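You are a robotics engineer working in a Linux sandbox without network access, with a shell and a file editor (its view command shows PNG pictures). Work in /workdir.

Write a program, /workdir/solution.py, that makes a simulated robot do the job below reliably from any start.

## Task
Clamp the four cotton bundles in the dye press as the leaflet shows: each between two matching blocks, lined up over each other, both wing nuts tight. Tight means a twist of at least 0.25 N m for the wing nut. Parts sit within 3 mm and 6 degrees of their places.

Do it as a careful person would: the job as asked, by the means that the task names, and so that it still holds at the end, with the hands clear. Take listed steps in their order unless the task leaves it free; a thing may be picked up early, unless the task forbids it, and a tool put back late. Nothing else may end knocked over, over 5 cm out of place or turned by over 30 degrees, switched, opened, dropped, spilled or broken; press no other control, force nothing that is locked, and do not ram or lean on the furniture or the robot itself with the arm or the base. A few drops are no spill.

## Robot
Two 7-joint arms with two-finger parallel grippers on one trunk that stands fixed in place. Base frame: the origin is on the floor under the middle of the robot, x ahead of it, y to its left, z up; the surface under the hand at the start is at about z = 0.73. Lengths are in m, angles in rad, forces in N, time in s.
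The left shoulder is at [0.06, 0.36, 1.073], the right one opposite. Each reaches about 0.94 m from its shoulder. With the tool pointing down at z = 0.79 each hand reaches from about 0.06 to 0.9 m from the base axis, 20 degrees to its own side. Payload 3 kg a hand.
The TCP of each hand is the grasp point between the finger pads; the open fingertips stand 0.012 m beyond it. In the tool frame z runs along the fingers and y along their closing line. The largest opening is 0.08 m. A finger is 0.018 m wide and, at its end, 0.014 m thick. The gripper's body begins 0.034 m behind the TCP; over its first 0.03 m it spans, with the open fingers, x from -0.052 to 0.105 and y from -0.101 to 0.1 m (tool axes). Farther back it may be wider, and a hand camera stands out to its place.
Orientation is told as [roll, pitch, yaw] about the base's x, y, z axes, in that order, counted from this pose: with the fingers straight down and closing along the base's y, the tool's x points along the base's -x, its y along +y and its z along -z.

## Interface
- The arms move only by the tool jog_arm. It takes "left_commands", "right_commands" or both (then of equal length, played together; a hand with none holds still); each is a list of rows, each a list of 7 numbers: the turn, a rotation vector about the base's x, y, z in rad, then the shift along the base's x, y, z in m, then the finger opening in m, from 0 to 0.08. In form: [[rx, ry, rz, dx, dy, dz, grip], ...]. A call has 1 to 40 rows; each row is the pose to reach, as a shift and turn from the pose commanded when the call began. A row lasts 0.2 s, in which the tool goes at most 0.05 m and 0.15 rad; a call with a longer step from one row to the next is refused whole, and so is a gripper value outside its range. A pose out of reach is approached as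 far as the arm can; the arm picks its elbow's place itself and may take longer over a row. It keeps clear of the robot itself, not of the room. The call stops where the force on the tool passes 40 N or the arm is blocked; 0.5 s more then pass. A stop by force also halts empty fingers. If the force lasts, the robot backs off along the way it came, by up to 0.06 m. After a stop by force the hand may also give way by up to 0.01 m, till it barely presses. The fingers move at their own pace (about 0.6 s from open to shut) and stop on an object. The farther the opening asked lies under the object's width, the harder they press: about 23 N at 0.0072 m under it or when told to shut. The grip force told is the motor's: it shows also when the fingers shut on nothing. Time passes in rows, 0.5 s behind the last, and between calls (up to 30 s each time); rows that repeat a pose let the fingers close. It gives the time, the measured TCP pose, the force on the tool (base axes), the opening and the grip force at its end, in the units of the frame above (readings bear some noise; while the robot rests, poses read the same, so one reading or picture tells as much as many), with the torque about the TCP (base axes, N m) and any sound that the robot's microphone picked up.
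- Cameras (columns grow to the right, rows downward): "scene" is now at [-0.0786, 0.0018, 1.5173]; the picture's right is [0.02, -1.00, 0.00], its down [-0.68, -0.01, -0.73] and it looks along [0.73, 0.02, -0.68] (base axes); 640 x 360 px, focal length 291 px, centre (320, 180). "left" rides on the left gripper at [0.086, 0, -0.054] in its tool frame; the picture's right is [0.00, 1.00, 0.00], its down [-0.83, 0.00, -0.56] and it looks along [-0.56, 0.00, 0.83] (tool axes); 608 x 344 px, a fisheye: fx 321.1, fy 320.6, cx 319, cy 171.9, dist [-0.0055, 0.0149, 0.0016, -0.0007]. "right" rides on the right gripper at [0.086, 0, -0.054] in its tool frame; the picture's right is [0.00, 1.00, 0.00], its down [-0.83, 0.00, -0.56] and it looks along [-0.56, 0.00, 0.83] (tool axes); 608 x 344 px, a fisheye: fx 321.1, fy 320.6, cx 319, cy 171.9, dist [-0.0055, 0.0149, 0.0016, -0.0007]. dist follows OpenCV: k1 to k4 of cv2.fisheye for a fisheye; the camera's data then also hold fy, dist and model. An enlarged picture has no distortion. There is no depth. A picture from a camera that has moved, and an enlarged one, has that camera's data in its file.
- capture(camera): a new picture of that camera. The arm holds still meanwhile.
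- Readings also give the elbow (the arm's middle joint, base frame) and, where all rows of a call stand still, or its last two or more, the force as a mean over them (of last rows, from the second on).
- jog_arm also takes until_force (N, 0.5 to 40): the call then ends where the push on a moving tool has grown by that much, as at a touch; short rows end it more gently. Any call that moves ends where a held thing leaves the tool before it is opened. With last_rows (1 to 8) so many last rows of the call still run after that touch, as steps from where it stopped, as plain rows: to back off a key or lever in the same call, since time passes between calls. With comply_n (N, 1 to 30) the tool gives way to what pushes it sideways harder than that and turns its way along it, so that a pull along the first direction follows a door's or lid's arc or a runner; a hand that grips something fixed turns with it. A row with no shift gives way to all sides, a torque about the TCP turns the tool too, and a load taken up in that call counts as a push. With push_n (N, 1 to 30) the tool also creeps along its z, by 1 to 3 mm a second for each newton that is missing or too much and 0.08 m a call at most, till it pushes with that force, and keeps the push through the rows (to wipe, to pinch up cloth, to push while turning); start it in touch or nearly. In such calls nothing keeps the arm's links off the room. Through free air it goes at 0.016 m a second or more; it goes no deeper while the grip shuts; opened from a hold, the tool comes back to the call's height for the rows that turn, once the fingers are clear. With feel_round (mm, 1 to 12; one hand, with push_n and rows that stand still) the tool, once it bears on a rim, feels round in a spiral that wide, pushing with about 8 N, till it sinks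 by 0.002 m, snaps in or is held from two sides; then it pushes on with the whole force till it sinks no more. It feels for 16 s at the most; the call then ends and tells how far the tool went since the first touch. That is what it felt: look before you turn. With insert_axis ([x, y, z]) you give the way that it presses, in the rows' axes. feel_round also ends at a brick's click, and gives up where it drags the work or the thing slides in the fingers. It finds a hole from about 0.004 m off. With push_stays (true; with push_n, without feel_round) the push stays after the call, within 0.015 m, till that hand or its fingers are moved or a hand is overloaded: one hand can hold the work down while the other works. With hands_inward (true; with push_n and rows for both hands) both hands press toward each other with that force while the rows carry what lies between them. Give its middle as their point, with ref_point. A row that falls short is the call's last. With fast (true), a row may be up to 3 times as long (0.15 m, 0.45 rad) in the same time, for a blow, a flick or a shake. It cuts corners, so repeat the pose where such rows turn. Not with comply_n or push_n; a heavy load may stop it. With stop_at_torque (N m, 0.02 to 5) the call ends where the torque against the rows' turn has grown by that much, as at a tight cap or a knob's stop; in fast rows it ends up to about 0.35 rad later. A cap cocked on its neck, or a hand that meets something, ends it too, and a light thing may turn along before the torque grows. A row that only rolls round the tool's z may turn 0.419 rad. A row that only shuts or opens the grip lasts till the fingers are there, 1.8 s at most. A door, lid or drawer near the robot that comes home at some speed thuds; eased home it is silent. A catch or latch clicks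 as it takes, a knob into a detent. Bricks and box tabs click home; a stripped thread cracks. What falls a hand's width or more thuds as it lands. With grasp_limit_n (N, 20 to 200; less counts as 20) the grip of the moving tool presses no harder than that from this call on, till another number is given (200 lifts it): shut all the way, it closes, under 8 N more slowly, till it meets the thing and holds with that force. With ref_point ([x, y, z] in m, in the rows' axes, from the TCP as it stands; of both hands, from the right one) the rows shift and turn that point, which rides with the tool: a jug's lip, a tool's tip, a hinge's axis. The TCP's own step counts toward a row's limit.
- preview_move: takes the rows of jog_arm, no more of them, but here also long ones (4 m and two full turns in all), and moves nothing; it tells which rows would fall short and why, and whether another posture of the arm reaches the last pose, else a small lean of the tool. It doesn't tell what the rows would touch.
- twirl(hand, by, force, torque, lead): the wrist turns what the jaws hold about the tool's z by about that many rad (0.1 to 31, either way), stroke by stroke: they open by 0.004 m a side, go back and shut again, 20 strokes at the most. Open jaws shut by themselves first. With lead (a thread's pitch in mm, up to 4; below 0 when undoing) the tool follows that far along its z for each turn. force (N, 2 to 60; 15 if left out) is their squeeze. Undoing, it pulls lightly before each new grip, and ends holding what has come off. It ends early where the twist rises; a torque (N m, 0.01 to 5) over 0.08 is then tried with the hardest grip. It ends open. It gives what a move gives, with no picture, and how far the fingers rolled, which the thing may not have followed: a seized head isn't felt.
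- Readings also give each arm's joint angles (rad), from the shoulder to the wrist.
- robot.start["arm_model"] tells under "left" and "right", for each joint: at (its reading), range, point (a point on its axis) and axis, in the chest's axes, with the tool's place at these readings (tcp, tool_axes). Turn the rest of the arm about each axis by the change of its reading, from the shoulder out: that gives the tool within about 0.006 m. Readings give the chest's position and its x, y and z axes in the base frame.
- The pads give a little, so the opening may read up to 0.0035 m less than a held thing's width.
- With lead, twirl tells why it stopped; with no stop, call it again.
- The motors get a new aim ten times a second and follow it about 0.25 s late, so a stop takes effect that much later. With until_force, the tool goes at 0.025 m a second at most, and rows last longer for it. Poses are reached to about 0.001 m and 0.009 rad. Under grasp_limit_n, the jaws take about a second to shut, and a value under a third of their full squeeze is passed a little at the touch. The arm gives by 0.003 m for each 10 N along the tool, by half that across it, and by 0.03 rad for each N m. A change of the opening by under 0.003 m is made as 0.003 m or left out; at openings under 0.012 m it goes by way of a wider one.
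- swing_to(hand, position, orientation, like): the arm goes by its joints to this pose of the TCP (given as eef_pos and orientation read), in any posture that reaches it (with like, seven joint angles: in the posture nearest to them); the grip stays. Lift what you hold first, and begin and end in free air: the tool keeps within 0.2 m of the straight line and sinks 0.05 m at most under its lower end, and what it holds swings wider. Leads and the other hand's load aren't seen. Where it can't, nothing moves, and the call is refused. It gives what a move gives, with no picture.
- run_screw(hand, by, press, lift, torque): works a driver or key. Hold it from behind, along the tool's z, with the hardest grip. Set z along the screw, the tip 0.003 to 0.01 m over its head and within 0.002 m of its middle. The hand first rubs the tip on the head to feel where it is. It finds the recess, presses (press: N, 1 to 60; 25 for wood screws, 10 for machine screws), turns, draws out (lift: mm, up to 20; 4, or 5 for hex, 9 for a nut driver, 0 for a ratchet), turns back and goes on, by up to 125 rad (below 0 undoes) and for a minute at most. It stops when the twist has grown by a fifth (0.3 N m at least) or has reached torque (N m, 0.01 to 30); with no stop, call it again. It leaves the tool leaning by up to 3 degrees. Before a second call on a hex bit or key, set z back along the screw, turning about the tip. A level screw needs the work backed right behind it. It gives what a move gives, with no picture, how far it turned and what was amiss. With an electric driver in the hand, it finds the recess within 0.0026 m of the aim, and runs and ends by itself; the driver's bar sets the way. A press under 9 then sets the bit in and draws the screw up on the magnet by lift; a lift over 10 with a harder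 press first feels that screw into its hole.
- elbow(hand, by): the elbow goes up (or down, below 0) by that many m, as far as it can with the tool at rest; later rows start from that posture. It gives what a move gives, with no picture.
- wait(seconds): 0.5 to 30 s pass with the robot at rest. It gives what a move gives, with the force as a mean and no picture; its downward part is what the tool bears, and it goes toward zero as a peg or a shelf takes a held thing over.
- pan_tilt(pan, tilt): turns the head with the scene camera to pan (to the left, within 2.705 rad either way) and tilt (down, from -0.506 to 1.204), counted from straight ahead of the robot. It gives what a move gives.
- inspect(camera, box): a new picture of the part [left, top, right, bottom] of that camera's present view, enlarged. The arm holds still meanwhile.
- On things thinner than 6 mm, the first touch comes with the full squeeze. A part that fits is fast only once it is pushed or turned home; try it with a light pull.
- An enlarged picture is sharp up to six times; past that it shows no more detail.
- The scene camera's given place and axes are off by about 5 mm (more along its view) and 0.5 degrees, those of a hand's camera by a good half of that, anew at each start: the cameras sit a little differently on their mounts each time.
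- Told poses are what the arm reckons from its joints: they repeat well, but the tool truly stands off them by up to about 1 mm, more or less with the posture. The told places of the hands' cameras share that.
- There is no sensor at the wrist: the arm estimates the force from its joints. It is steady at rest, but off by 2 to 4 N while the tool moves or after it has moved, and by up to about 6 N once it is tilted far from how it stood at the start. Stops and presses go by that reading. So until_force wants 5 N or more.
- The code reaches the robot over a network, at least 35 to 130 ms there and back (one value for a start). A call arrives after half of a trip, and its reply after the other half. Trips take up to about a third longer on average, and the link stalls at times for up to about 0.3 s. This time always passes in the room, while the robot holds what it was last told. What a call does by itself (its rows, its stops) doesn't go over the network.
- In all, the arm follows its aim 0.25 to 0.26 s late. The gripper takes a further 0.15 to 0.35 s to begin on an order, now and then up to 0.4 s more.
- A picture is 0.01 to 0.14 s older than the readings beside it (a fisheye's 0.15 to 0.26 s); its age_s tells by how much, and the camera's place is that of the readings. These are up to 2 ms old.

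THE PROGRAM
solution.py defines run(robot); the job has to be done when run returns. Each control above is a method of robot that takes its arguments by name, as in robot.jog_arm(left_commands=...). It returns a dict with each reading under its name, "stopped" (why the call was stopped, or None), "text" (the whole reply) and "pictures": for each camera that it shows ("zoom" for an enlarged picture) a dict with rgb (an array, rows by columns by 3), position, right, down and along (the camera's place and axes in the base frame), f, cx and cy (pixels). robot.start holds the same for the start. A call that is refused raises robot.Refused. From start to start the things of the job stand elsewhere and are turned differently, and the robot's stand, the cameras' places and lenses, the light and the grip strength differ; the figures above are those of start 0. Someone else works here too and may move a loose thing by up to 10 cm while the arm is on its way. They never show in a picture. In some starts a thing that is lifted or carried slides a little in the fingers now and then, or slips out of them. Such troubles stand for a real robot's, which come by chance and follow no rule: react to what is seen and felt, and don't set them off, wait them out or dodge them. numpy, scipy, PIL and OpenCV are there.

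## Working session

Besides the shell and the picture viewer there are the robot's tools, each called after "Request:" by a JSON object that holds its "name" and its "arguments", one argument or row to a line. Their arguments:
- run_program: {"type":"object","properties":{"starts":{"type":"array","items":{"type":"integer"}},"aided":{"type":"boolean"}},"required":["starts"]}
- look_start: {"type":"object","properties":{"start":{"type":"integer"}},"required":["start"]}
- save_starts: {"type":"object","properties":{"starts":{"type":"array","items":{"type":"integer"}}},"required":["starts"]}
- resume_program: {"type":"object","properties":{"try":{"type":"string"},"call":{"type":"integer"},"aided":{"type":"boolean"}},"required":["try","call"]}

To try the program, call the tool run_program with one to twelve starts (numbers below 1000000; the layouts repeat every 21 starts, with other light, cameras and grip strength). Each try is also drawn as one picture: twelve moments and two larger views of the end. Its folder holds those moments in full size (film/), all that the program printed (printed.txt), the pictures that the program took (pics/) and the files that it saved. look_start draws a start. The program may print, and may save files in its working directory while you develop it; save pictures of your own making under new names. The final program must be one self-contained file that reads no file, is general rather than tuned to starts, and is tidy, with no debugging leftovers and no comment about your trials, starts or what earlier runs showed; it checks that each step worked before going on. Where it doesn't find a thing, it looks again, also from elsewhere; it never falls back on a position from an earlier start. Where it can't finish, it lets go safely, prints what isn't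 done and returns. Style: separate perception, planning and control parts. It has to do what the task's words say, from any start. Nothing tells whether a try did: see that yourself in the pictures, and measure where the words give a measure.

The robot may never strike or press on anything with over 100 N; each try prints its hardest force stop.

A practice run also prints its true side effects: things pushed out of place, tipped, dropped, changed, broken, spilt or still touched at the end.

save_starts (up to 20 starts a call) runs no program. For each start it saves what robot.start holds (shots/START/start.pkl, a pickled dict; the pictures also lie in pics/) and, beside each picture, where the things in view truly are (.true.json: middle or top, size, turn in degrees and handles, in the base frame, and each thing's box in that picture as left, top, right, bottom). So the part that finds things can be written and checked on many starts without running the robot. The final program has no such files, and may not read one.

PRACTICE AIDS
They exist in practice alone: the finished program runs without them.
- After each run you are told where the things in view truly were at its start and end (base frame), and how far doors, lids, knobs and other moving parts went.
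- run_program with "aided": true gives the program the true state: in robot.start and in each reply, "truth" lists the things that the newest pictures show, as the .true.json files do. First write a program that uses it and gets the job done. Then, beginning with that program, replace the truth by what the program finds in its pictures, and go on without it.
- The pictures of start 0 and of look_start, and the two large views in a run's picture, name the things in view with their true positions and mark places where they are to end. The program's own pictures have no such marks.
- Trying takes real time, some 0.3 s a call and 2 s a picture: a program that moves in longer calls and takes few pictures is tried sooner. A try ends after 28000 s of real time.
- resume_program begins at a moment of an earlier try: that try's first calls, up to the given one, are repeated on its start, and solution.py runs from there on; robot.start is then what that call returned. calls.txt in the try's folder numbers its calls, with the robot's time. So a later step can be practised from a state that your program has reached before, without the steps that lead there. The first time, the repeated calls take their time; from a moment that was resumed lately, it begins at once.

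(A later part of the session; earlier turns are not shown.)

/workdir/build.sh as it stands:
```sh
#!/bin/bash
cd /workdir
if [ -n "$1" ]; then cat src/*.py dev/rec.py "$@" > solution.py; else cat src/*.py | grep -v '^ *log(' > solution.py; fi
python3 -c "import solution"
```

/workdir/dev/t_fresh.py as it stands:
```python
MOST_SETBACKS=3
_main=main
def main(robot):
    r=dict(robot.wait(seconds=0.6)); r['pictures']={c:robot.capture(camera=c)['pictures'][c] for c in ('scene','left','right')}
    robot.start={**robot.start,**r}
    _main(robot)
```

```bash
cd /workdir; ls runs | tail -20
```

```text
081_start165
081_start166
081_start167
081_start168
081_start170
081_start174
081_start177
081_start199
082_start1008
082_start1009
082_start1010
082_start1011
082_start1012
082_start1013
082_start1014
082_start1015
082_start1016
082_start1017
082_start1018
082_start1019
```

```bash
cd /workdir && cat src/40_control.py src/50_job.py
```

```text
# ======================================================================================
# Control
# ======================================================================================

STIFFNESS = 1700  # of the arm along the tool, N/m


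class Link:
    """The robot and its latest readings."""

    def __init__(self, robot):
        self.robot = robot
        self.readings, self.moved = dict(robot.start), False
        self.offsets = {hand: np.zeros(3) for hand in HANDS}  # from the told to the true tool position

    def call(self, name, **arguments):
        try:
            reply = getattr(self.robot, name)(**arguments)
        except self.robot.Refused as refusal:
            raise Trouble(f"{name} was refused: {refusal}") from refusal
        self.readings.update(reply)
        self.moved = name == "jog_arm"
        return reply

    def come_to_rest(self):
        """Pictures are older than the readings beside them, so the arm has to have stood for a while."""
        if self.moved:
            self.call("wait", seconds=0.6)

    def tool(self, hand):
        turn = Rotation.from_euler("xyz", self.readings[hand + "_orientation"]).as_rotvec()
        return pose(self.readings[hand + "_eef_pos"] + self.offsets[hand], turn=turn) @ DOWN

    def width(self, hand):
        return self.readings[hand + "_grip_width"]


class Arm:
    """One arm. Rows count from the commanded pose, so that pose is kept here as the aim."""

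    def __init__(self, link, hand):
        self.link, self.hand = link, hand
        self.aim = link.tool(hand)
        self.opening = min(MAX_OPENING, link.width(hand))
        self.load = None  # the part in the fingers, with its pose in the tool's frame

    @property
    def aim(self):
        return pose(self.link.offsets[self.hand]) @ self._commanded

    @aim.setter
    def aim(self, frame):
        self._commanded = pose(-self.link.offsets[self.hand]) @ frame

    @property
    def tool(self):
        return self.link.tool(self.hand)

    @property
    def width(self):
        return self.link.width(self.hand)

    @property
    def torque(self):
        return self.link.readings[self.hand + "_ft_torque"][2]

    @property
    def is_holding(self):
        return self.opening == 0 and self.width > 0.003

    @property
    def elbow_is_aside(self):
        return abs(self.link.readings[self.hand + "_joint angles"][2]) > 0.6

    def jog(self, rows, **options):
        rows = [[float(value) for value in (*row, self.opening)] for row in rows]
        return self.link.call("jog_arm", **{self.hand + "_commands": rows}, **options)["stopped"]

    def follow(self, poses, **options):
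        """Go through the poses; gives why the arm stopped short, or None."""
        while poses:
            rows, start = [], self.aim
            for frame in poses[:40]:
                turn = turn_of(frame @ inv(start))
                if norm(turn) > 2.95:
                    break
                rows.append(np.r_[turn, frame[:3, 3] - start[:3, 3]])
            stopped = self.jog(rows, **options)
            self.aim, poses = poses[len(rows) - 1], poses[len(rows):]
            miss = inv(self.aim) @ self.tool
            if stopped or norm(miss[:3, 3]) > 0.008 or norm(turn_of(miss)) > 0.06:
                self.aim = self.tool
                if stopped and "row's line" in stopped and norm(rows[-1][:3]) < 0.01:
                    line = unit(rows[-1][3:])
                    self.aim = pose(line * (line @ (self.tool[:3, 3] - start[:3, 3]))) @ start
                return stopped or "the arm fell short of its aim"
        return None

    def move(self, *targets, step=0.045, turn_step=0.14, **options):
        """Go through free air and come to rest."""
        stopped = self.follow(between(self.hand, [self.aim, *targets], step, turn_step) + [targets[-1]], **options)
        if stopped:
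            raise Trouble(stopped)

    def park(self):
        """Go out of the way, and there raise the elbow, which drifts aside as the arm works."""
        goal = parking(self.hand)
        if norm(self.aim - goal) < 0.03:
            return
        try:
            self.move(at_height(self.aim, max(self.aim[2, 3], OVER_RODS)), goal)
        except Trouble:  # a joint may be at its end; from high enough the arm can swing there
            self.move(at_height(self.aim, OVER_RODS + 0.06))
        self.link.call("swing_to", hand=self.hand, position=(goal[:3, 3] - self.link.offsets[self.hand]).tolist(),
                       orientation=[0.0, 0.0, float(yaw_of(goal @ DOWN))], like=list(PARKED_JOINTS))
        self.aim = goal
        self.steady()

    def steady(self):
        """In free air: bring the reckoned aim to the measured pose, or toward it if noise may be the cause."""
        miss = np.r_[(self.tool - self.aim)[:3, 3], turn_of(self.tool @ inv(self.aim))]
        self.aim = moved(self.aim, miss * (1 if norm(miss[:3]) > 0.001 else 0.25))

    def feel(self, target, force=7.0, creep=0.004):
        """Go straight to the target, the last bit slowly; gives whether it touched on the way."""
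        way = target[:3, 3] - self.aim[:3, 3]
        poses = between(self.hand, [self.aim, pose(-min(creep, norm(way)) * unit(way)) @ target], 0.005, 0.05)
        poses += [pose(-left * unit(way)) @ target for left in np.arange(0, min(creep, norm(way)), 0.001)[::-1]]
        stopped = self.follow(poses, until_force=force)
        if stopped and "force" not in stopped:
            raise Trouble(stopped)
        return bool(stopped)

    def turn(self, angle, centre=None, push=0.0):
        """Turn about the upright line through the centre, or fast about the tool's own, pushing down meanwhile."""
        if abs(angle) > 3.15:
            angle /= 2
            self.turn(angle, centre, push)
        count = 1 + int(abs(angle) / (0.4 if centre is None and not push else 0.14))
        start, centre = self.aim, self.aim[:3, 3] if centre is None else centre
        rows = [np.r_[0, 0, share, (swung(start, centre, share) - start)[:3, 3]]
                for share in np.r_[np.linspace(0, angle, count + 1)[1:], angle, angle]]
        stopped = self.jog(rows, **({"push_n": push} if push else {}))
        self.aim = self.tool if stopped else swung(start, centre, angle)
        if stopped:
            raise Trouble(stopped)
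        if push:
            rest = at_height(self.aim, self.tool[2, 3])
            self.aim = raised(rest, -push / STIFFNESS)
            self.move(rest)

    def wind(self, angle, torque):
        """Shut the fingers, turn clockwise and open them, all in one go; gives whether the torque stopped the turn."""
        rows = [[0, 0, -float(share), 0, 0, 0, 0] for share in np.linspace(0, angle, 2 + int(angle / 0.41))]
        rows.append([*rows[-1][:6], self.opening])
        reply = self.link.call("jog_arm", **{self.hand + "_commands": rows}, stop_at_torque=torque, fast=True)
        if not reply["stopped"]:
            self.aim = swung(self.aim, self.aim[:3, 3], -angle)
            return False
        self.aim = self.tool
        self.grip(self.opening)
        if "torque" not in reply["stopped"]:
            raise Trouble(reply["stopped"])
        return True

    def grip(self, opening):
        self.opening = float(np.clip(opening, 0, MAX_OPENING))
        self.jog([np.zeros(6)])

    def seize(self, width, name):
        self.grip(0)
        log("width", self.width - width)
        if not max(0.003, width - 0.006) < self.width < width + 0.002:
            raise Trouble(f"the {name} isn't between the fingers")

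    def release(self, opening, rise):
        self.grip(opening)
        self.load = None
        self.move(raised(self.aim, rise), step=0.02)


# ======================================================================================
# The job
# ======================================================================================

NUDGES = [(0, 0, 0), (0, 0, 0), (0.0012, 0, 0), (-0.0012, 0, 0), (0, 0.0012, 0), (0, -0.0012, 0)]
THREAD_PUSH = 8.0
NUT_OPENING = 0.05
TIGHT = 0.37  # N m: well over the twist asked
STALL = 0.58  # N m with the wrist's own friction: under what would turn the press on the mat
JUST_CLEAR = 0.0006  # a nut's height over its seat
MOST_SETBACKS, MOST_ACTIONS = 8, 30  # for one step of the leaflet


class Worker:
    """The robot at the bench: it moves its hands about and keeps track of where things are."""

    def __init__(self, robot):
        self.link = Link(robot)
        self.eyes = Eyes(self.link)
        self.arms = {hand: Arm(self.link, hand) for hand in HANDS}
        self.bench = Bench()

    def travel(self, hand, tool, opening=None):
        """Bring a hand to the pose over whatever is in the way, with the other one parked."""
        arm = self.arms[hand]
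        for other in self.arms.values():
            if other is not arm or (arm.elbow_is_aside and not arm.load):
                other.park()
        arm.opening = arm.opening if opening is None else opening
        waypoints = route(hand, arm.aim, tool, max(arm.width, arm.opening), arm.load, self.bench.surroundings())
        self.approach(arm, *waypoints)
        arm.steady()
        return arm

    def approach(self, arm, *waypoints):
        """Go through free air; a pose that the arm fails to get to is remembered."""
        try:
            arm.move(*waypoints, step=0.045 if tilt_of(waypoints[-1] @ DOWN) < 0.3 else 0.02)
        except Trouble:
            if arm.load is None or arm.is_holding:
                self.bench.snags.append(waypoints[-1])
            raise

    def clear_hands(self):
        """Put back what is held, let go and park both arms."""
        self.link.come_to_rest()
        for arm in self.arms.values():
            if arm.load and arm.is_holding:
                with suppress(Trouble):
                    self.travel(arm.hand, raised(arm.load.taken_at, HOVER))
                    arm.feel(raised(arm.load.taken_at, 0.001))
            arm.load = None
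            if arm.is_holding:
                arm.grip(arm.width + SPARE_OPENING + 0.003)
        for arm in self.arms.values():
            arm.park()

    def take_stock(self):
        """Find out where everything is, and whether the uppermost parts in the press are still in place."""
        self.clear_hands()
        if not self.eyes.are_calibrated:
            self.get_bearings()
            self.seek_missing()
            return
        view = self.review_press()
        self.seek_missing()  # first, as a part that has fallen on the press hides others
        missing = self.bench.missing
        check_tops(view, self.bench, 0.0005)
        if self.bench.missing != missing:
            self.seek_missing()

    def get_bearings(self):
        """Find the mat and the press, and calibrate all cameras on them."""
        mat = self.eyes.sight_mat()
        self.bench = Bench(mat.place)
        self.seek_missing()
        if self.bench.press is None:
            raise Trouble("the press isn't in view")
        self.clear_hands()
        sights, pads = [self.eyes.sight_press("scene", self.bench.press)], []
        press = sights[0].place
        for hand in HANDS:
            for turn in (1.2, -0.4):
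                self.travel(hand, lookout(hand, press[:3, 3], turn), MAX_OPENING)
                sights.append(self.eyes.sight_press(hand, press))
            pads.append(self.eyes.sight_pads(hand))
        either_way = [[sight.turned(yaw) for sight in sights] for yaw in (0, np.pi)]
        sights = max(either_way, key=lambda way: sum(sight.fit.support for sight in way))
        self.bench = Bench(*self.eyes.calibrate([mat, *sights, *pads]))

    def review_press(self):
        """Measure anew where the press stands; gives a view of it."""
        bench = self.bench
        hand = min(HANDS, key=lambda hand: norm((self.arms[hand].aim - bench.press)[:3, 3]))
        self.travel(hand, lookout(hand, bench.press[:3, 3], -0.4, height=0.38), MAX_OPENING)
        bench.press = find_press(self.eyes.look_at(hand, bench.press_body, margin=0.08), bench)
        view = self.eyes.look_at(hand, bench.press_body)
        bench.press = follow_press(view, bench)
        return view

    def seek_missing(self):
        """Survey the bench with the scene camera, then with the hands' cameras while something is missing."""
        bench, wanted = self.bench, self.bench.missing
        self.clear_hands()
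        self.eyes.survey("scene", bench)
        for turn, hand, aside in product((0, 1.4, 2.6), HANDS[::-1], (0.06, 0.33)):
            if not bench.missing or (BASE in wanted and BASE not in bench.missing):
                return
            log("missing", [kind.name for kind in bench.missing])
            spot = apply(bench.mat, (0.04 * (turn - 1.4), aside * SIDE[hand], 0))
            self.travel(hand, lookout(hand, spot, turn), MAX_OPENING)
            self.eyes.survey(hand, bench)
            if bench.missing and BASE not in wanted and turn and aside < 0.1:
                view = self.eyes.look_at(hand, bench.press_body)
                for stray in filter(None, (find_stray(view, kind, bench) for kind in bench.missing)):
                    bench.add(stray)


class Mover(Worker):
    """Picks parts up and moves them, and the press, about the bench."""

    def take(self, transfer):
        hold, kind, bench = transfer.take, transfer.part.kind, self.bench
        lift = clearing_height(transfer.part, bench.press)
        arm = self.travel(hold.hand, raised(hold.tool, max(lift, viewing_height(kind))), hold.opening)
        bench.loose.remove(transfer.part)
        part = Part(kind, hold.pose)
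        part.pose = find_again(self.eyes.look_at(arm.hand, part.body), part, bench.bodies())
        tool = unrolled(part.pose) @ hold.grip.tool
        self.approach(arm, tool @ pose((0, 0, -kind.height - 0.003)))
        arm.feel(tool, creep=0)
        bite = FINGER_TIP - apply(inv(arm.tool) @ part.pose, UP * kind.height)[2]
        if norm((arm.tool - tool)[:3, 3]) > 0.003 and (kind is NUT or is_on_side(part.pose) or bite < 0.006):
            bench.snags.append(tool)
            bench.loose.append(part)
            raise Trouble(f"the fingers met something beside the {kind.name}")
        arm.seize(hold.grip.width, kind.name)
        view = self.eyes.look_at(arm.hand, part.body)
        part.pose = find_again(view, part, bench.bodies()[:1], 0.003)
        seeming = find_again(view, part, bench.bodies()[:1], 0.001, [UNSURE])
        arm.load = Load(kind, inv(view.tool) @ part.pose, inv(view.tool) @ seeming, tool)
        arm.move(raised(arm.aim, lift), step=0.02)
        return arm

    def relocate(self, transfer):
        put, kind = transfer.put, transfer.part.kind
        arm = self.take(transfer)
        self.travel(arm.hand, raised(put.tool, HOVER))
        follow_load(self.eyes.look_at_load(arm), arm.load)
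        sag = Part(kind, put.pose).bottom - Part(kind, put.tool @ arm.load.pose).bottom
        arm.move(raised(put.tool, sag + 0.02))
        arm.feel(raised(put.tool, sag))
        arm.release(put.opening, viewing_height(kind))
        part = Part(kind, settled(put.pose, self.bench.mat))
        view = self.eyes.look_at(arm.hand, part.body, margin=0.025)
        yaws = 0.4 * np.arange(-3, 4) if kind is NUT else (0,)  # a nut spins as it tips upright
        part.pose = find_again(view, part, self.bench.bodies(), 0.02, yaws=yaws)
        self.bench.loose.append(part)

    def drag(self, drag):
        part = drag.part
        arm = self.travel(drag.hand, raised(drag.path[0], HOVER), 0)
        self.bench.loose.remove(part)
        seen = find_again(self.eyes.look_at(arm.hand, part.body), part, self.bench.bodies())
        path = [seen @ inv(part.pose) @ tool for tool in drag.path]
        self.approach(arm, raised(path[0], 2 * HOOK_DEPTH))
        arm.move(path[0], step=0.003)
        log("pressing", arm.force, (arm.tool - arm.aim)[:3, 3] * 1000)
        arm.move(*path[1:], step=0.008)
        log("dragged", arm.force, (arm.tool - arm.aim)[:3, 3] * 1000)
        arm.move(raised(arm.aim, HOVER))
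        self.seek_missing()

    def sweep(self, sweep):
        start, end = sweep.path[0], sweep.path[-1]
        arm = self.travel(sweep.hand, raised(start, HOVER), 0)
        self.bench.loose.remove(sweep.part)
        if not arm.feel(start):
            arm.feel(end, force=12, creep=0)
        log("swept", arm.force, (arm.tool - end)[:3, 3] * 1000)
        arm.move(raised(arm.aim, HOVER), step=0.02)
        self.seek_missing()

    def walk(self, walk):
        for stride in walk.strides:
            plan = stride.tool_path(self.bench.press, self.bench.stack)
            if plan is None:
                break
            hand, path = plan
            arm = self.travel(hand, raised(path[0], 0.06), ROD_OPENING)
            arm.move(path[0], step=0.02)
            arm.seize(2 * ROD_RADIUS, "rod")
            arm.move(raised(path[0], 0.01), step=0.004)
            log("lifted", arm.force, (arm.tool - arm.aim)[:3, 3] * 1000)
            arm.move(*[raised(frame, 0.01) for frame in path], step=0.01, turn_step=0.05)
            log("swung", arm.force, (arm.tool - arm.aim)[:3, 3] * 1000)
            arm.move(path[-1], step=0.004)
            arm.release(ROD_OPENING, 0.06)
            self.bench.press = stride.poses(self.bench.press)[-1]
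            if stride is not walk.strides[-1]:
                self.review_press()
        self.take_stock()


class Fitter(Mover):
    """Fits the parts into the press."""

    def mount(self, transfer, slack):
        """Fit a part; with more slack, the parts count as in place a little farther off."""
        step, bench, hand = transfer.step, self.bench, transfer.take.hand
        place = inv(bench.press) @ transfer.put.pose
        if step.kind in PLANKS:  # once it is held, it hides the press from the hand's camera
            self.travel(hand, raised(transfer.put.tool, entry_height(step) + 0.06), MAX_OPENING)
            view = self.eyes.look_at(hand, bench.press_body)
            bench.press = follow_press(view, bench)
            self.check_under(step, view, slack)
        arm = self.take(transfer)
        insert = self.start_nut if step.kind is NUT else self.lower
        if not any(insert(arm, step, self.line_up(arm, step, place, slack) @ pose(nudge) @ place) for nudge in NUDGES):
            raise Trouble(f"the {step.kind.name} doesn't go into its place")
        arm.release(transfer.put.opening, viewing_height(step.kind))
        bench.stack.append(step)
        if step.kind is NUT:
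            self.see_nut(arm, step)
            return
        view = self.eyes.look_at(hand, *(bench.placed(top).body for top in bench.tops), margin=0.02)
        check_tops(view, bench, slack)
        if step not in bench.stack and step.kind in bench.missing:
            raise Trouble(f"the {step.kind.name} didn't stay in its place")

    def check_under(self, step, view, slack, hiders=()):
        count = len(self.bench.stack)
        check_tops(view, self.bench, slack + 0.0005, hiders)
        if len(self.bench.stack) < count:
            raise Trouble(f"what the {step.kind.name} is to lie on has been moved")

    def line_up(self, arm, step, place, slack):
        """Bring the load over its place and check what it will cover; gives the pose of the press to aim by."""
        bench, load = self.bench, arm.load
        lift = clearing_height(bench.placed(step), bench.press)
        self.travel(arm.hand, load.tool_for(bench.press @ place, lift))
        view = self.eyes.look_at_load(arm, bench.press_body)
        follow_load(view, load)
        held, hand = Part(load.kind, view.tool @ load.pose), (hand_shape(arm.width), view.tool)
        if step.kind in PLANKS:  # only the scene camera shows well where its holes are along the press
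            view = self.eyes.look_at("scene", bench.press_body, held.body)
            view.shift(bench.press @ inv(follow_press(view, bench, hiders=[held.body, hand])))
            miss = inv(bench.press) @ (held.pose - find_again(view, held, [hand], 0.005))
            press, slack = bench.press @ pose((miss[0, 3], 0, 0)), slack + 0.0003
        else:
            press = bench.press = follow_press(view, bench, hiders=[held.body])
        if step.kind is not BUNDLE:  # the block under a bundle is kept in place by its pocket
            self.check_under(step, view, slack, [held.body, hand])
        if landmark_of(step) is None:
            return press
        arm.move(load.tool_for(press @ place, min(lift, entry_height(step) + 0.012)))
        view = self.eyes.look_at_load(arm, (load.kind.shape, raised(press @ place, entry_height(step) - 0.01)))
        follow_load(view, load)
        return follow_press(view, bench, landmark_of(step), [(load.kind.shape, view.tool @ load.pose)])

    def height_over(self, arm, goal):
        return (arm.tool @ arm.load.pose - goal)[2, 3]

    def lower(self, arm, step, goal):
        """Lower the load to the goal; gives whether it got there."""
        load = arm.load
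        arm.move(load.tool_for(goal, entry_height(step) + 0.003))
        if step.kind in PLANKS:  # a rod's tip would tilt it in the fingers before any force is felt
            touched = arm.feel(load.tool_for(goal, entry_height(step) - 0.008), creep=0.011)
            if follow_load(self.eyes.look_at_load(arm), load) or touched:
                return False
        arm.feel(load.tool_for(goal, -0.0008), creep=0.009)
        log("lowered", self.height_over(arm, goal), arm.force)
        if self.height_over(arm, goal) > 0.002:
            follow_load(self.eyes.look_at_load(arm), load)
        return self.height_over(arm, goal) < 0.0025

    def start_nut(self, arm, step, seat):
        """Set the held nut on its rod and turn it under a push; gives whether it went on."""
        tip = raised(seat, entry_height(step))
        axis = tip[:3, 3]
        arm.move(arm.load.tool_for(tip, 0.004))
        arm.move(swung(arm.aim, axis, middle_yaw(arm.hand, axis) + 2.6 - yaw_and_lean(arm.hand, arm.aim)[0]))
        arm.feel(raised(arm.aim, -0.012), force=5, creep=0.012)
        log("nut set", self.height_over(arm, tip), arm.force)
        arm.turn(-5.2, axis, THREAD_PUSH)
        log("nut turned", self.height_over(arm, tip), arm.force, arm.torque)
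        if self.height_over(arm, tip) > -0.0035:
            follow_load(self.eyes.look_at_load(arm), arm.load)
        if self.height_over(arm, tip) < -0.0035:
            return True
        arm.turn(5.2, axis)
        return False

    def see_nut(self, arm, step):
        """The pose of the nut of that step; one that has come off is missing from then on."""
        seat = self.bench.placed(step)
        nut = find_nut(self.eyes.look_at(arm.hand, seat.body, margin=0.015), seat.pose)
        if nut is None:
            self.bench.stack.remove(step)
            raise Trouble("the wing nut isn't on its rod")
        return levelled(nut)

    def visit_nut(self, step):
        """Bring the open fingers over a nut; gives the arm and the nut's pose."""
        bench = self.bench
        axis = bench.placed(step).pose[:3, 3]
        hand = nearer_hand(axis)
        arm = self.travel(hand, tool_pose(axis + UP * 0.06, bearing(hand, axis)), NUT_OPENING)
        bench.press = follow_press(self.eyes.look_at(hand, bench.press_body), bench)
        nut = self.see_nut(arm, step)
        arm.move(raised(plan_stroke(hand, nut)[0], 0.03))
        return arm, nut

    def reach_hub(self, arm, nut, angle):
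        """Set the open fingers around a nut's hub; gives how much of the clockwise angle they can turn from there."""
        start, angle = plan_stroke(arm.hand, nut, angle)
        arm.move(pose((start - arm.aim)[:3, 3]) @ arm.aim)
        arm.turn(yaw_and_lean(arm.hand, start)[0] - yaw_and_lean(arm.hand, arm.aim)[0])
        arm.steady()
        return angle

    def push_on(self, arm, nut):
        """Turn a nut under a push, for it to take the thread."""
        angle = self.reach_hub(arm, nut, np.pi)
        arm.seize(2 * HUB_RADIUS, NUT.name)
        arm.turn(-angle, push=THREAD_PUSH)
        arm.grip(NUT_OPENING)

    def screw_down(self, step, height=-np.inf):
        """Turn a nut down in half turns, to that height over its seat or till it resists."""
        arm, nut = self.visit_nut(step)
        seat, last_seen = self.bench.placed(step).pose[2, 3], nut
        for count in range(1, 31):
            angle = min(np.pi, 2 * np.pi * (nut[2, 3] - seat - height) / THREAD_PITCH)
            if angle < 0.2:
                break
            angle = self.reach_hub(arm, nut, angle)
            log("wind", arm.hand, "%.2f %.2f" % ((nut[2, 3] - seat) * 1000, angle))
            if arm.wind(angle, STALL):
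                self.bench.clamping.append(step)
                break
            nut = screwed(nut, angle)
            if count % 3 == 0:
                seen = self.see_nut(arm, step)
                if seen[2, 3] > last_seen[2, 3] - 0.0006:
                    if seen[2, 3] - seat > 0.004:
                        self.push_on(arm, seen)
                    nut = seen = self.see_nut(arm, step)
                nut, last_seen = pose((*nut[:2, 3], (nut + seen)[2, 3] / 2), yaw_of(seen)), seen
        else:
            raise Trouble("the wing nut doesn't run down its thread")
        arm.move(raised(arm.aim, HOVER))

    def is_tight(self, step):
        """Try a nut in small steps; its twist is what falls away as the fingers open."""
        arm, nut = self.visit_nut(step)
        self.reach_hub(arm, nut, 1.0)
        idle = arm.torque
        arm.seize(2 * HUB_RADIUS, NUT.name)
        for angle in (0.24, 0.09, 0.09, 0.12, 0.12, 0.12):
            arm.turn(-angle)
            log("twist", "%.2f" % (arm.torque - idle))
            if arm.torque - idle > 1.2 * TIGHT:
                break
        torque = arm.torque
        arm.grip(NUT_OPENING)
        twist = torque - (idle + arm.torque) / 2
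        log("withstood", "%.2f" % twist)
        arm.move(raised(arm.aim, HOVER))
        return twist > TIGHT

    def tighten(self):
        """Bring one nut just over its washer, clamp with the other one and then with the first, and try both.

        The bar has to come down level and the clamping has to be brisk: a pile that is held only lightly creeps away.
        """
        bench, nuts = self.bench, [step for step in STEPS if step.kind is NUT]
        if not bench.clamping:
            self.screw_down(nuts[1], JUST_CLEAR)
        for _ in range(5):
            for step in nuts:
                if step not in bench.clamping:
                    self.screw_down(step)
            bench.clamping = [step for step in nuts if self.is_tight(step)]
            if bench.clamping == nuts:
                return
        raise Trouble("the wing nuts don't get tight")

    def sees_all_bundles(self):
        self.clear_hands()
        return shows_all_bundles(self.eyes.look_at("scene", self.bench.press_body), self.bench)


def work(fitter):
    """Work through the leaflet; after a trouble, look again and go on. Gives what isn't done."""
    setbacks, actions, mounts = Counter(), Counter(), Counter()
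    is_sure = False
    while True:
        stage = len(fitter.bench.stack)
        actions[stage] += 1
        if setbacks[stage] > MOST_SETBACKS or actions[stage] > MOST_ACTIONS:
            return [f"fitting a {step.kind.name}" for step in fitter.bench.to_do] + ["tightening the wing nuts"]
        try:
            if not is_sure:
                fitter.take_stock()
                is_sure = True
            log("STATE", fitter)
            if not fitter.bench.to_do:
                fitter.tighten()
                return [] if fitter.sees_all_bundles() else ["clamping a bundle that has left the press"]
            action = next_action(fitter.bench)
            log("ACTION", action)
            if action is None:
                fitter.bench.loose.clear()
                raise Trouble(f"no way to get the {fitter.bench.to_do[0].kind.name} to its place")
            if isinstance(action, Walk):
                fitter.walk(action)
            elif isinstance(action, Drag):
                fitter.drag(action)
            elif isinstance(action, Sweep):
                fitter.sweep(action)
            elif action.step is None:
                fitter.relocate(action)
            else:
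                mounts[action.step] += 1
                fitter.mount(action, slack=0.0003 * (mounts[action.step] - 1))
        except (Trouble, ValueError, cv2.error) as trouble:  # the last two from a view with nothing to measure
            print(f"Looking again: {trouble}")
            log("TROUBLE", trouble, "" if isinstance(trouble, Trouble) else traceback.format_exc()[-200:])
            setbacks[stage] += 1
            is_sure = False


def run(robot):
    fitter = Fitter(robot)
    try:
        undone = work(fitter)
    finally:
        with suppress(Trouble):
            fitter.clear_hands()
    if undone:
        print(f"Not done: {', '.join(undone)}.")
    else:
        print("Done: the bundles are clamped and both wing nuts are tight.")
```

```bash
cd /workdir && ./build.sh dev/t_fresh.py && cat dev/rec.py
```

```text
# ---- dev: recorder
import pickle, time, traceback, gzip
FROM=None; STOP=lambda job:False; job=None
class Halt(BaseException): pass
class Rec:
    def __init__(s, robot):
        s.r=robot; s.start=robot.start; s.Refused=robot.Refused; s.n=0; s.f=open('rec.pkl','wb'); pickle.dump(dict(robot.start),s.f); s.truth=robot.start.get('truth')
    def __getattr__(s,name):
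        def f(**kw):
            s.n+=1
            try: r=getattr(s.r,name)(**kw)
            except s.Refused as e:
                pickle.dump((name,kw,str(e)),s.f); raise
            o=dict(r)
            o['pictures']={c:{**p,'rgb':cv2.imencode('.png',p['rgb'],[cv2.IMWRITE_PNG_COMPRESSION,1])[1]} for c,p in r['pictures'].items()}
            pickle.dump((name,kw,o),s.f); s.f.flush()
            if r.get('truth'): s.truth=r['truth']
            x=[l for l in r.get('text','').split('\n') if 'sound' in l.lower() or 'heard' in l.lower()]
            if r.get('stopped') or x: log('stop',str(r.get('stopped'))[:160],*x)
            return r
        return f
def main(robot):
    global job
    job=restore(robot,FROM) if FROM else Fitter(robot)
    try: print('UNDONE',work(job)[:1],len(job.bench.stack))
    except Halt: print('halted at',len(job.bench.stack))
    else: job.clear_hands()
LOGF=None
def run(robot):
    global LOGF
    LOGF=open('log.txt','w')
    try: main(Rec(robot))
    except Exception: print(traceback.format_exc()[-900:]); raise SystemExit(1)
    finally: print('cpu %d'%time.process_time())
def _f(v):
    if isinstance(v,(float,np.floating)): return '%.1f'%(v*1000) if abs(v)<0.05 else '%.2f'%v
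    if isinstance(v,np.ndarray): return '['+' '.join('%.1f'%x for x in v.ravel())+']'
    P=lambda T:'(%.3f %.3f %.3f y%d t%d)'%(*T[:3,3],np.degrees(yaw_of(T)),np.degrees(tilt_of(T)))
    if isinstance(v,Transfer): return f"{'MOUNT %d'%STEPS.index(v.step) if v.step else 'MOVE'} {v.part.kind.name} {v.take.hand} g{v.part.kind.grips.index(v.take.grip)} {P(v.take.pose)}->{P(v.put.pose)}"
    if isinstance(v,(Drag,Sweep)): return f'{type(v).__name__.upper()} {v.part.kind.name} {v.hand} {P(v.path[0]@DOWN)}->{P(v.path[-1]@DOWN)}'
    if isinstance(v,Walk): return f'WALK {P(v.goal)} '+' '.join('%d:%.3f,%.2f,%.3f'%(s.end,s.first_pull,s.yaw,s.last_pull) for s in v.strides)
    return str(v)[:200]
def log(*a):
    if a[0]=='STATE':
        save(a[1])
        if STOP(a[1]): raise Halt()
        return
    if len(a)==3 and isinstance(a[1],Fit):
        f,e=a[1],a[2]; a=(a[0],'%.2f/%d'%(f.support,f.shown),(f.pose-e)[:3,3]*1000,np.degrees(turn_of(f.pose@inv(e))))
    print('%d'%(job.link.robot.n if job else 0),' '.join(_f(v) for v in a),file=LOGF,flush=True)
def dump_state(job):
    b=job.bench; P=lambda ps:[(p.kind.name,p.pose) for p in ps]
    return dict(mat=b.mat,press=b.press,stack=[STEPS.index(s) for s in b.stack],loose=P(b.loose),offs=job.link.offsets,corr=job.eyes.corrections,mounts=job.eyes.mounts,
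        lenses={c:{**l,'rgb':np.zeros(l['rgb'].shape,np.uint8)} for c,l in job.eyes.lenses.items()},
        arms={h:(a.aim,a.opening) for h,a in job.arms.items()})
KINDS=BLOCKS+(BOARD,BAR,BUNDLE,WASHER,NUT)
def save(job):
    pickle.dump(dump_state(job),gzip.open('state_%d.pkl'%job.link.robot.n,'wb'))
def restore(robot,path):
    d=pickle.load(gzip.open(path,'rb')); K={k.name:k for k in KINDS}; P=lambda ps:[Part(K[n],T) for n,T in ps]
    robot.start=dict(robot.start); robot.start['pictures']=d['lenses']
    job=Fitter(robot); job.bench=Bench(d['mat'],d['press'],[STEPS[i] for i in d['stack']],P(d['loose']))
    job.eyes.corrections,job.eyes.mounts,job.link.offsets=d['corr'],d['mounts'],d['offs']; job.eyes.are_calibrated=True
    for h,(aim,op) in d['arms'].items():
        a=job.arms[h]; a.aim,a.opening=aim,op
        if norm((a.aim-a.tool)[:3,3])>0.0015: a.aim=a.tool
    return job

Arm.force=property(lambda s:np.array(s.link.readings[s.hand+"_contact_force"]))
```

Request:
{"name": "resume_program", "arguments": {
  "try": "082_start1014",
  "call": 162,
  "aided": true
}}

```text
start 1014: the program ran to its end; ended at 1646 s after 807 calls; force stops 0; side effects: none; picture: runs/083_start1014/film.png
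truly, at the start (base frame, m): press base middle [0.872, -0.006, 0.817], turned -90.0 degrees; middle board middle [0.934, 0.294, 0.745], turned -90.0 degrees; clamp bar middle [0.929, -0.306, 0.746], turned -90.0 degrees; triangle block middle [0.747, 0.244, 0.746], turned -90.0 degrees; triangle block middle [0.836, 0.163, 0.746], turned -120.0 degrees; cotton bundle middle [0.735, -0.245, 0.748], turned -96.0 degrees; hexagon block middle [0.835, 0.399, 0.746], turned -65.0 degrees; hexagon block middle [0.744, 0.322, 0.746], turned -95.0 degrees; cotton bundle middle [0.734, -0.345, 0.748], turned -92.0 degrees; round block middle [0.833, 0.243, 0.746], turned -40.0 degrees; round block middle [0.743, 0.166, 0.746], turned -70.0 degrees; cotton bundle middle [0.83, -0.246, 0.748], turned -88.0 degrees; square block middle [0.745, 0.4, 0.746], turned -15.0 degrees; square block middle [0.834, 0.321, 0.746], turned -45.0 degrees; cotton bundle middle [0.829, -0.346, 0.748], turned -84.0 degrees; thick washer middle [0.781, -0.061, 0.743], turned -144.0 degrees
truly, at the end (base frame, m): press base middle [0.716, -0.031, 0.817], turned -94.0 degrees; middle board middle [0.717, -0.032, 0.813], turned -94.0 degrees; clamp bar middle [0.717, -0.032, 0.868], turned -94.0 degrees; triangle block middle [0.724, 0.011, 0.767], turned -94.0 degrees; triangle block middle [0.719, 0.014, 0.8], turned 26.0 degrees; cotton bundle middle [0.72, 0.012, 0.784], turned -94.0 degrees; hexagon block middle [0.715, -0.073, 0.8], turned -94.0 degrees; hexagon block middle [0.714, -0.073, 0.767], turned -94.0 degrees; cotton bundle middle [0.713, -0.073, 0.784], turned -94.0 degrees; round block middle [0.72, 0.01, 0.822], turned -44.0 degrees; round block middle [0.72, 0.011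, 0.854], turned -89.0 degrees; cotton bundle middle [0.714, -0.073, 0.838], turned -94.0 degrees; square block middle [0.714, -0.074, 0.821], turned -4.0 degrees; square block middle [0.715, -0.072, 0.854], turned -94.0 degrees; cotton bundle middle [0.719, 0.011, 0.838], turned -94.0 degrees; thick washer middle [0.71, -0.139, 0.879], turned -148.0 degrees
Looking again: stopped in row 7 (left hand): the held thing left the tool; the commanded pose is now the measured one
Looking again: the wing nut isn't where it was expected
UNDONE [] 18
cpu 101
```

```bash
cd /workdir && python3 dev/judge.py 'runs/083*' ; head -40 runs/083_start1014/log.txt | cut -c1-170; ./build.sh dev/t_drop.py; df -h /workdir | tail -1
```

```text
runs/083_start1014 | 15 | worst 2.2 mm | ('square block', (0.042, 0.8545)) | turn 0 | 557 thick washer (0.108, 0.879) [-1.  2.  0.]
8 scene press base 0.84/539 [716.3 -32.1 739.0] [0.0 -0.0 -93.3]
25 calibration [100.0 91.8 93.4 92.9 93.0 93.1 96.9 96.9]
29 scene clamp bar 0.99/351 [930.7 -307.7 739.0] [-0.0 -0.0 -90.4]
30 scene middle board 0.98/446 [935.2 293.8 739.0] [0.0 0.0 -90.4]
30 scene cotton bundle 0.91/128 [830.1 -346.1 739.0] [-0.0 0.0 5.5]
31 scene cotton bundle 0.94/128 [734.5 -345.2 739.0] [0.0 0.0 -2.8]
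31 scene cotton bundle 0.97/128 [831.0 -245.9 739.0] [-0.0 0.0 1.5]
31 scene cotton bundle 0.92/128 [735.4 -245.1 739.0] [0.0 0.0 83.6]
31 scene hexagon block 1.00/86 [835.6 399.8 739.0] [-0.0 0.0 -5.6]
32 scene square block 1.00/90 [745.3 400.6 739.0] [0.0 0.0 74.7]
32 scene square block 1.00/90 [835.0 321.6 739.0] [-0.0 0.0 44.5]
32 scene hexagon block 1.00/86 [744.6 322.5 739.0] [0.0 0.0 25.2]
32 scene round block 1.00/62 [834.4 243.4 739.0] [-0.0 0.0 0.0]
33 scene round block 1.00/62 [743.4 166.1 739.0] [-0.0 0.0 0.0]
33 scene triangle block 1.00/83 [830.3 181.0 739.0] [-0.0 0.0 -0.2]
33 scene washer 0.98/90 [743.9 475.7 730.0] [-0.0 0.0 0.0]
33 scene washer 0.99/90 [743.0 -421.6 739.0] [0.0 0.0 0.0]
33 scene wing nut 0.93/171 [728.0 -493.7 730.0] [0.0 -0.0 89.1]
34 scene wing nut 0.74/143 [727.5 528.9 737.8] [10.6 -101.4 -101.3]
34 missing ['triangle block']
37 missing ['triangle block']
40 missing ['triangle block', 'round block']
46 left round block 1.00/62 [743.2 165.7 739.0] [-0.0 -0.0 0.0]
46 missing ['triangle block']
49 missing ['triangle block']
55 stray 0.91/55 [0.0 0.0 0.0] [-0.0 -0.0 -0.0]
55 ACTION MOVE triangle block left g1 (0.716 0.012 0.765 y-92 t1)->(0.720 0.237 0.739 y-90 t0)
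60 seen 1.00/58 [-1.2 0.7 -1.2] [1.9 5.9 0.7]
62 stop stopped in row 4 (left hand): the force on the tool changed by as much as was asked; the commanded pose now lies on the row's line, as far along as the tool got
63 width -0.9
65 seen 1.00/34 [0.3 -0.2 0.0] [-0.4 0.2 0.2]
65 seen 1.00/34 [0.0 -0.0 0.0] [-0.0 0.0 0.0]
69 held 0.98/58 [-0.3 1.4 -0.7] [-0.5 0.2 -0.2]
75 seen 1.00/83 [-0.1 0.6 -0.0] [-0.0 -0.0 -0.7]
75 ACTION MOUNT 0 triangle block left g3 (0.720 0.238 0.739 y-90 t0)->(0.719 0.011 0.760 y-93 t0)
78 seen 1.00/83 [-0.1 -0.2 -0.0] [-0.0 -0.0 0.3]
81 width -0.7
83 seen 0.98/58 [-0.7 0.4 -0.0] [-0.0 -0.0 0.6]
83 seen 0.98/58 [0.2 0.7 -0.6] [0.7 -1.0 -0.9]
87 held 0.98/58 [0.0 0.2 -0.1] [-0.3 0.2 -0.1]
/dev/vda        252G   16G   67G  19% /
```

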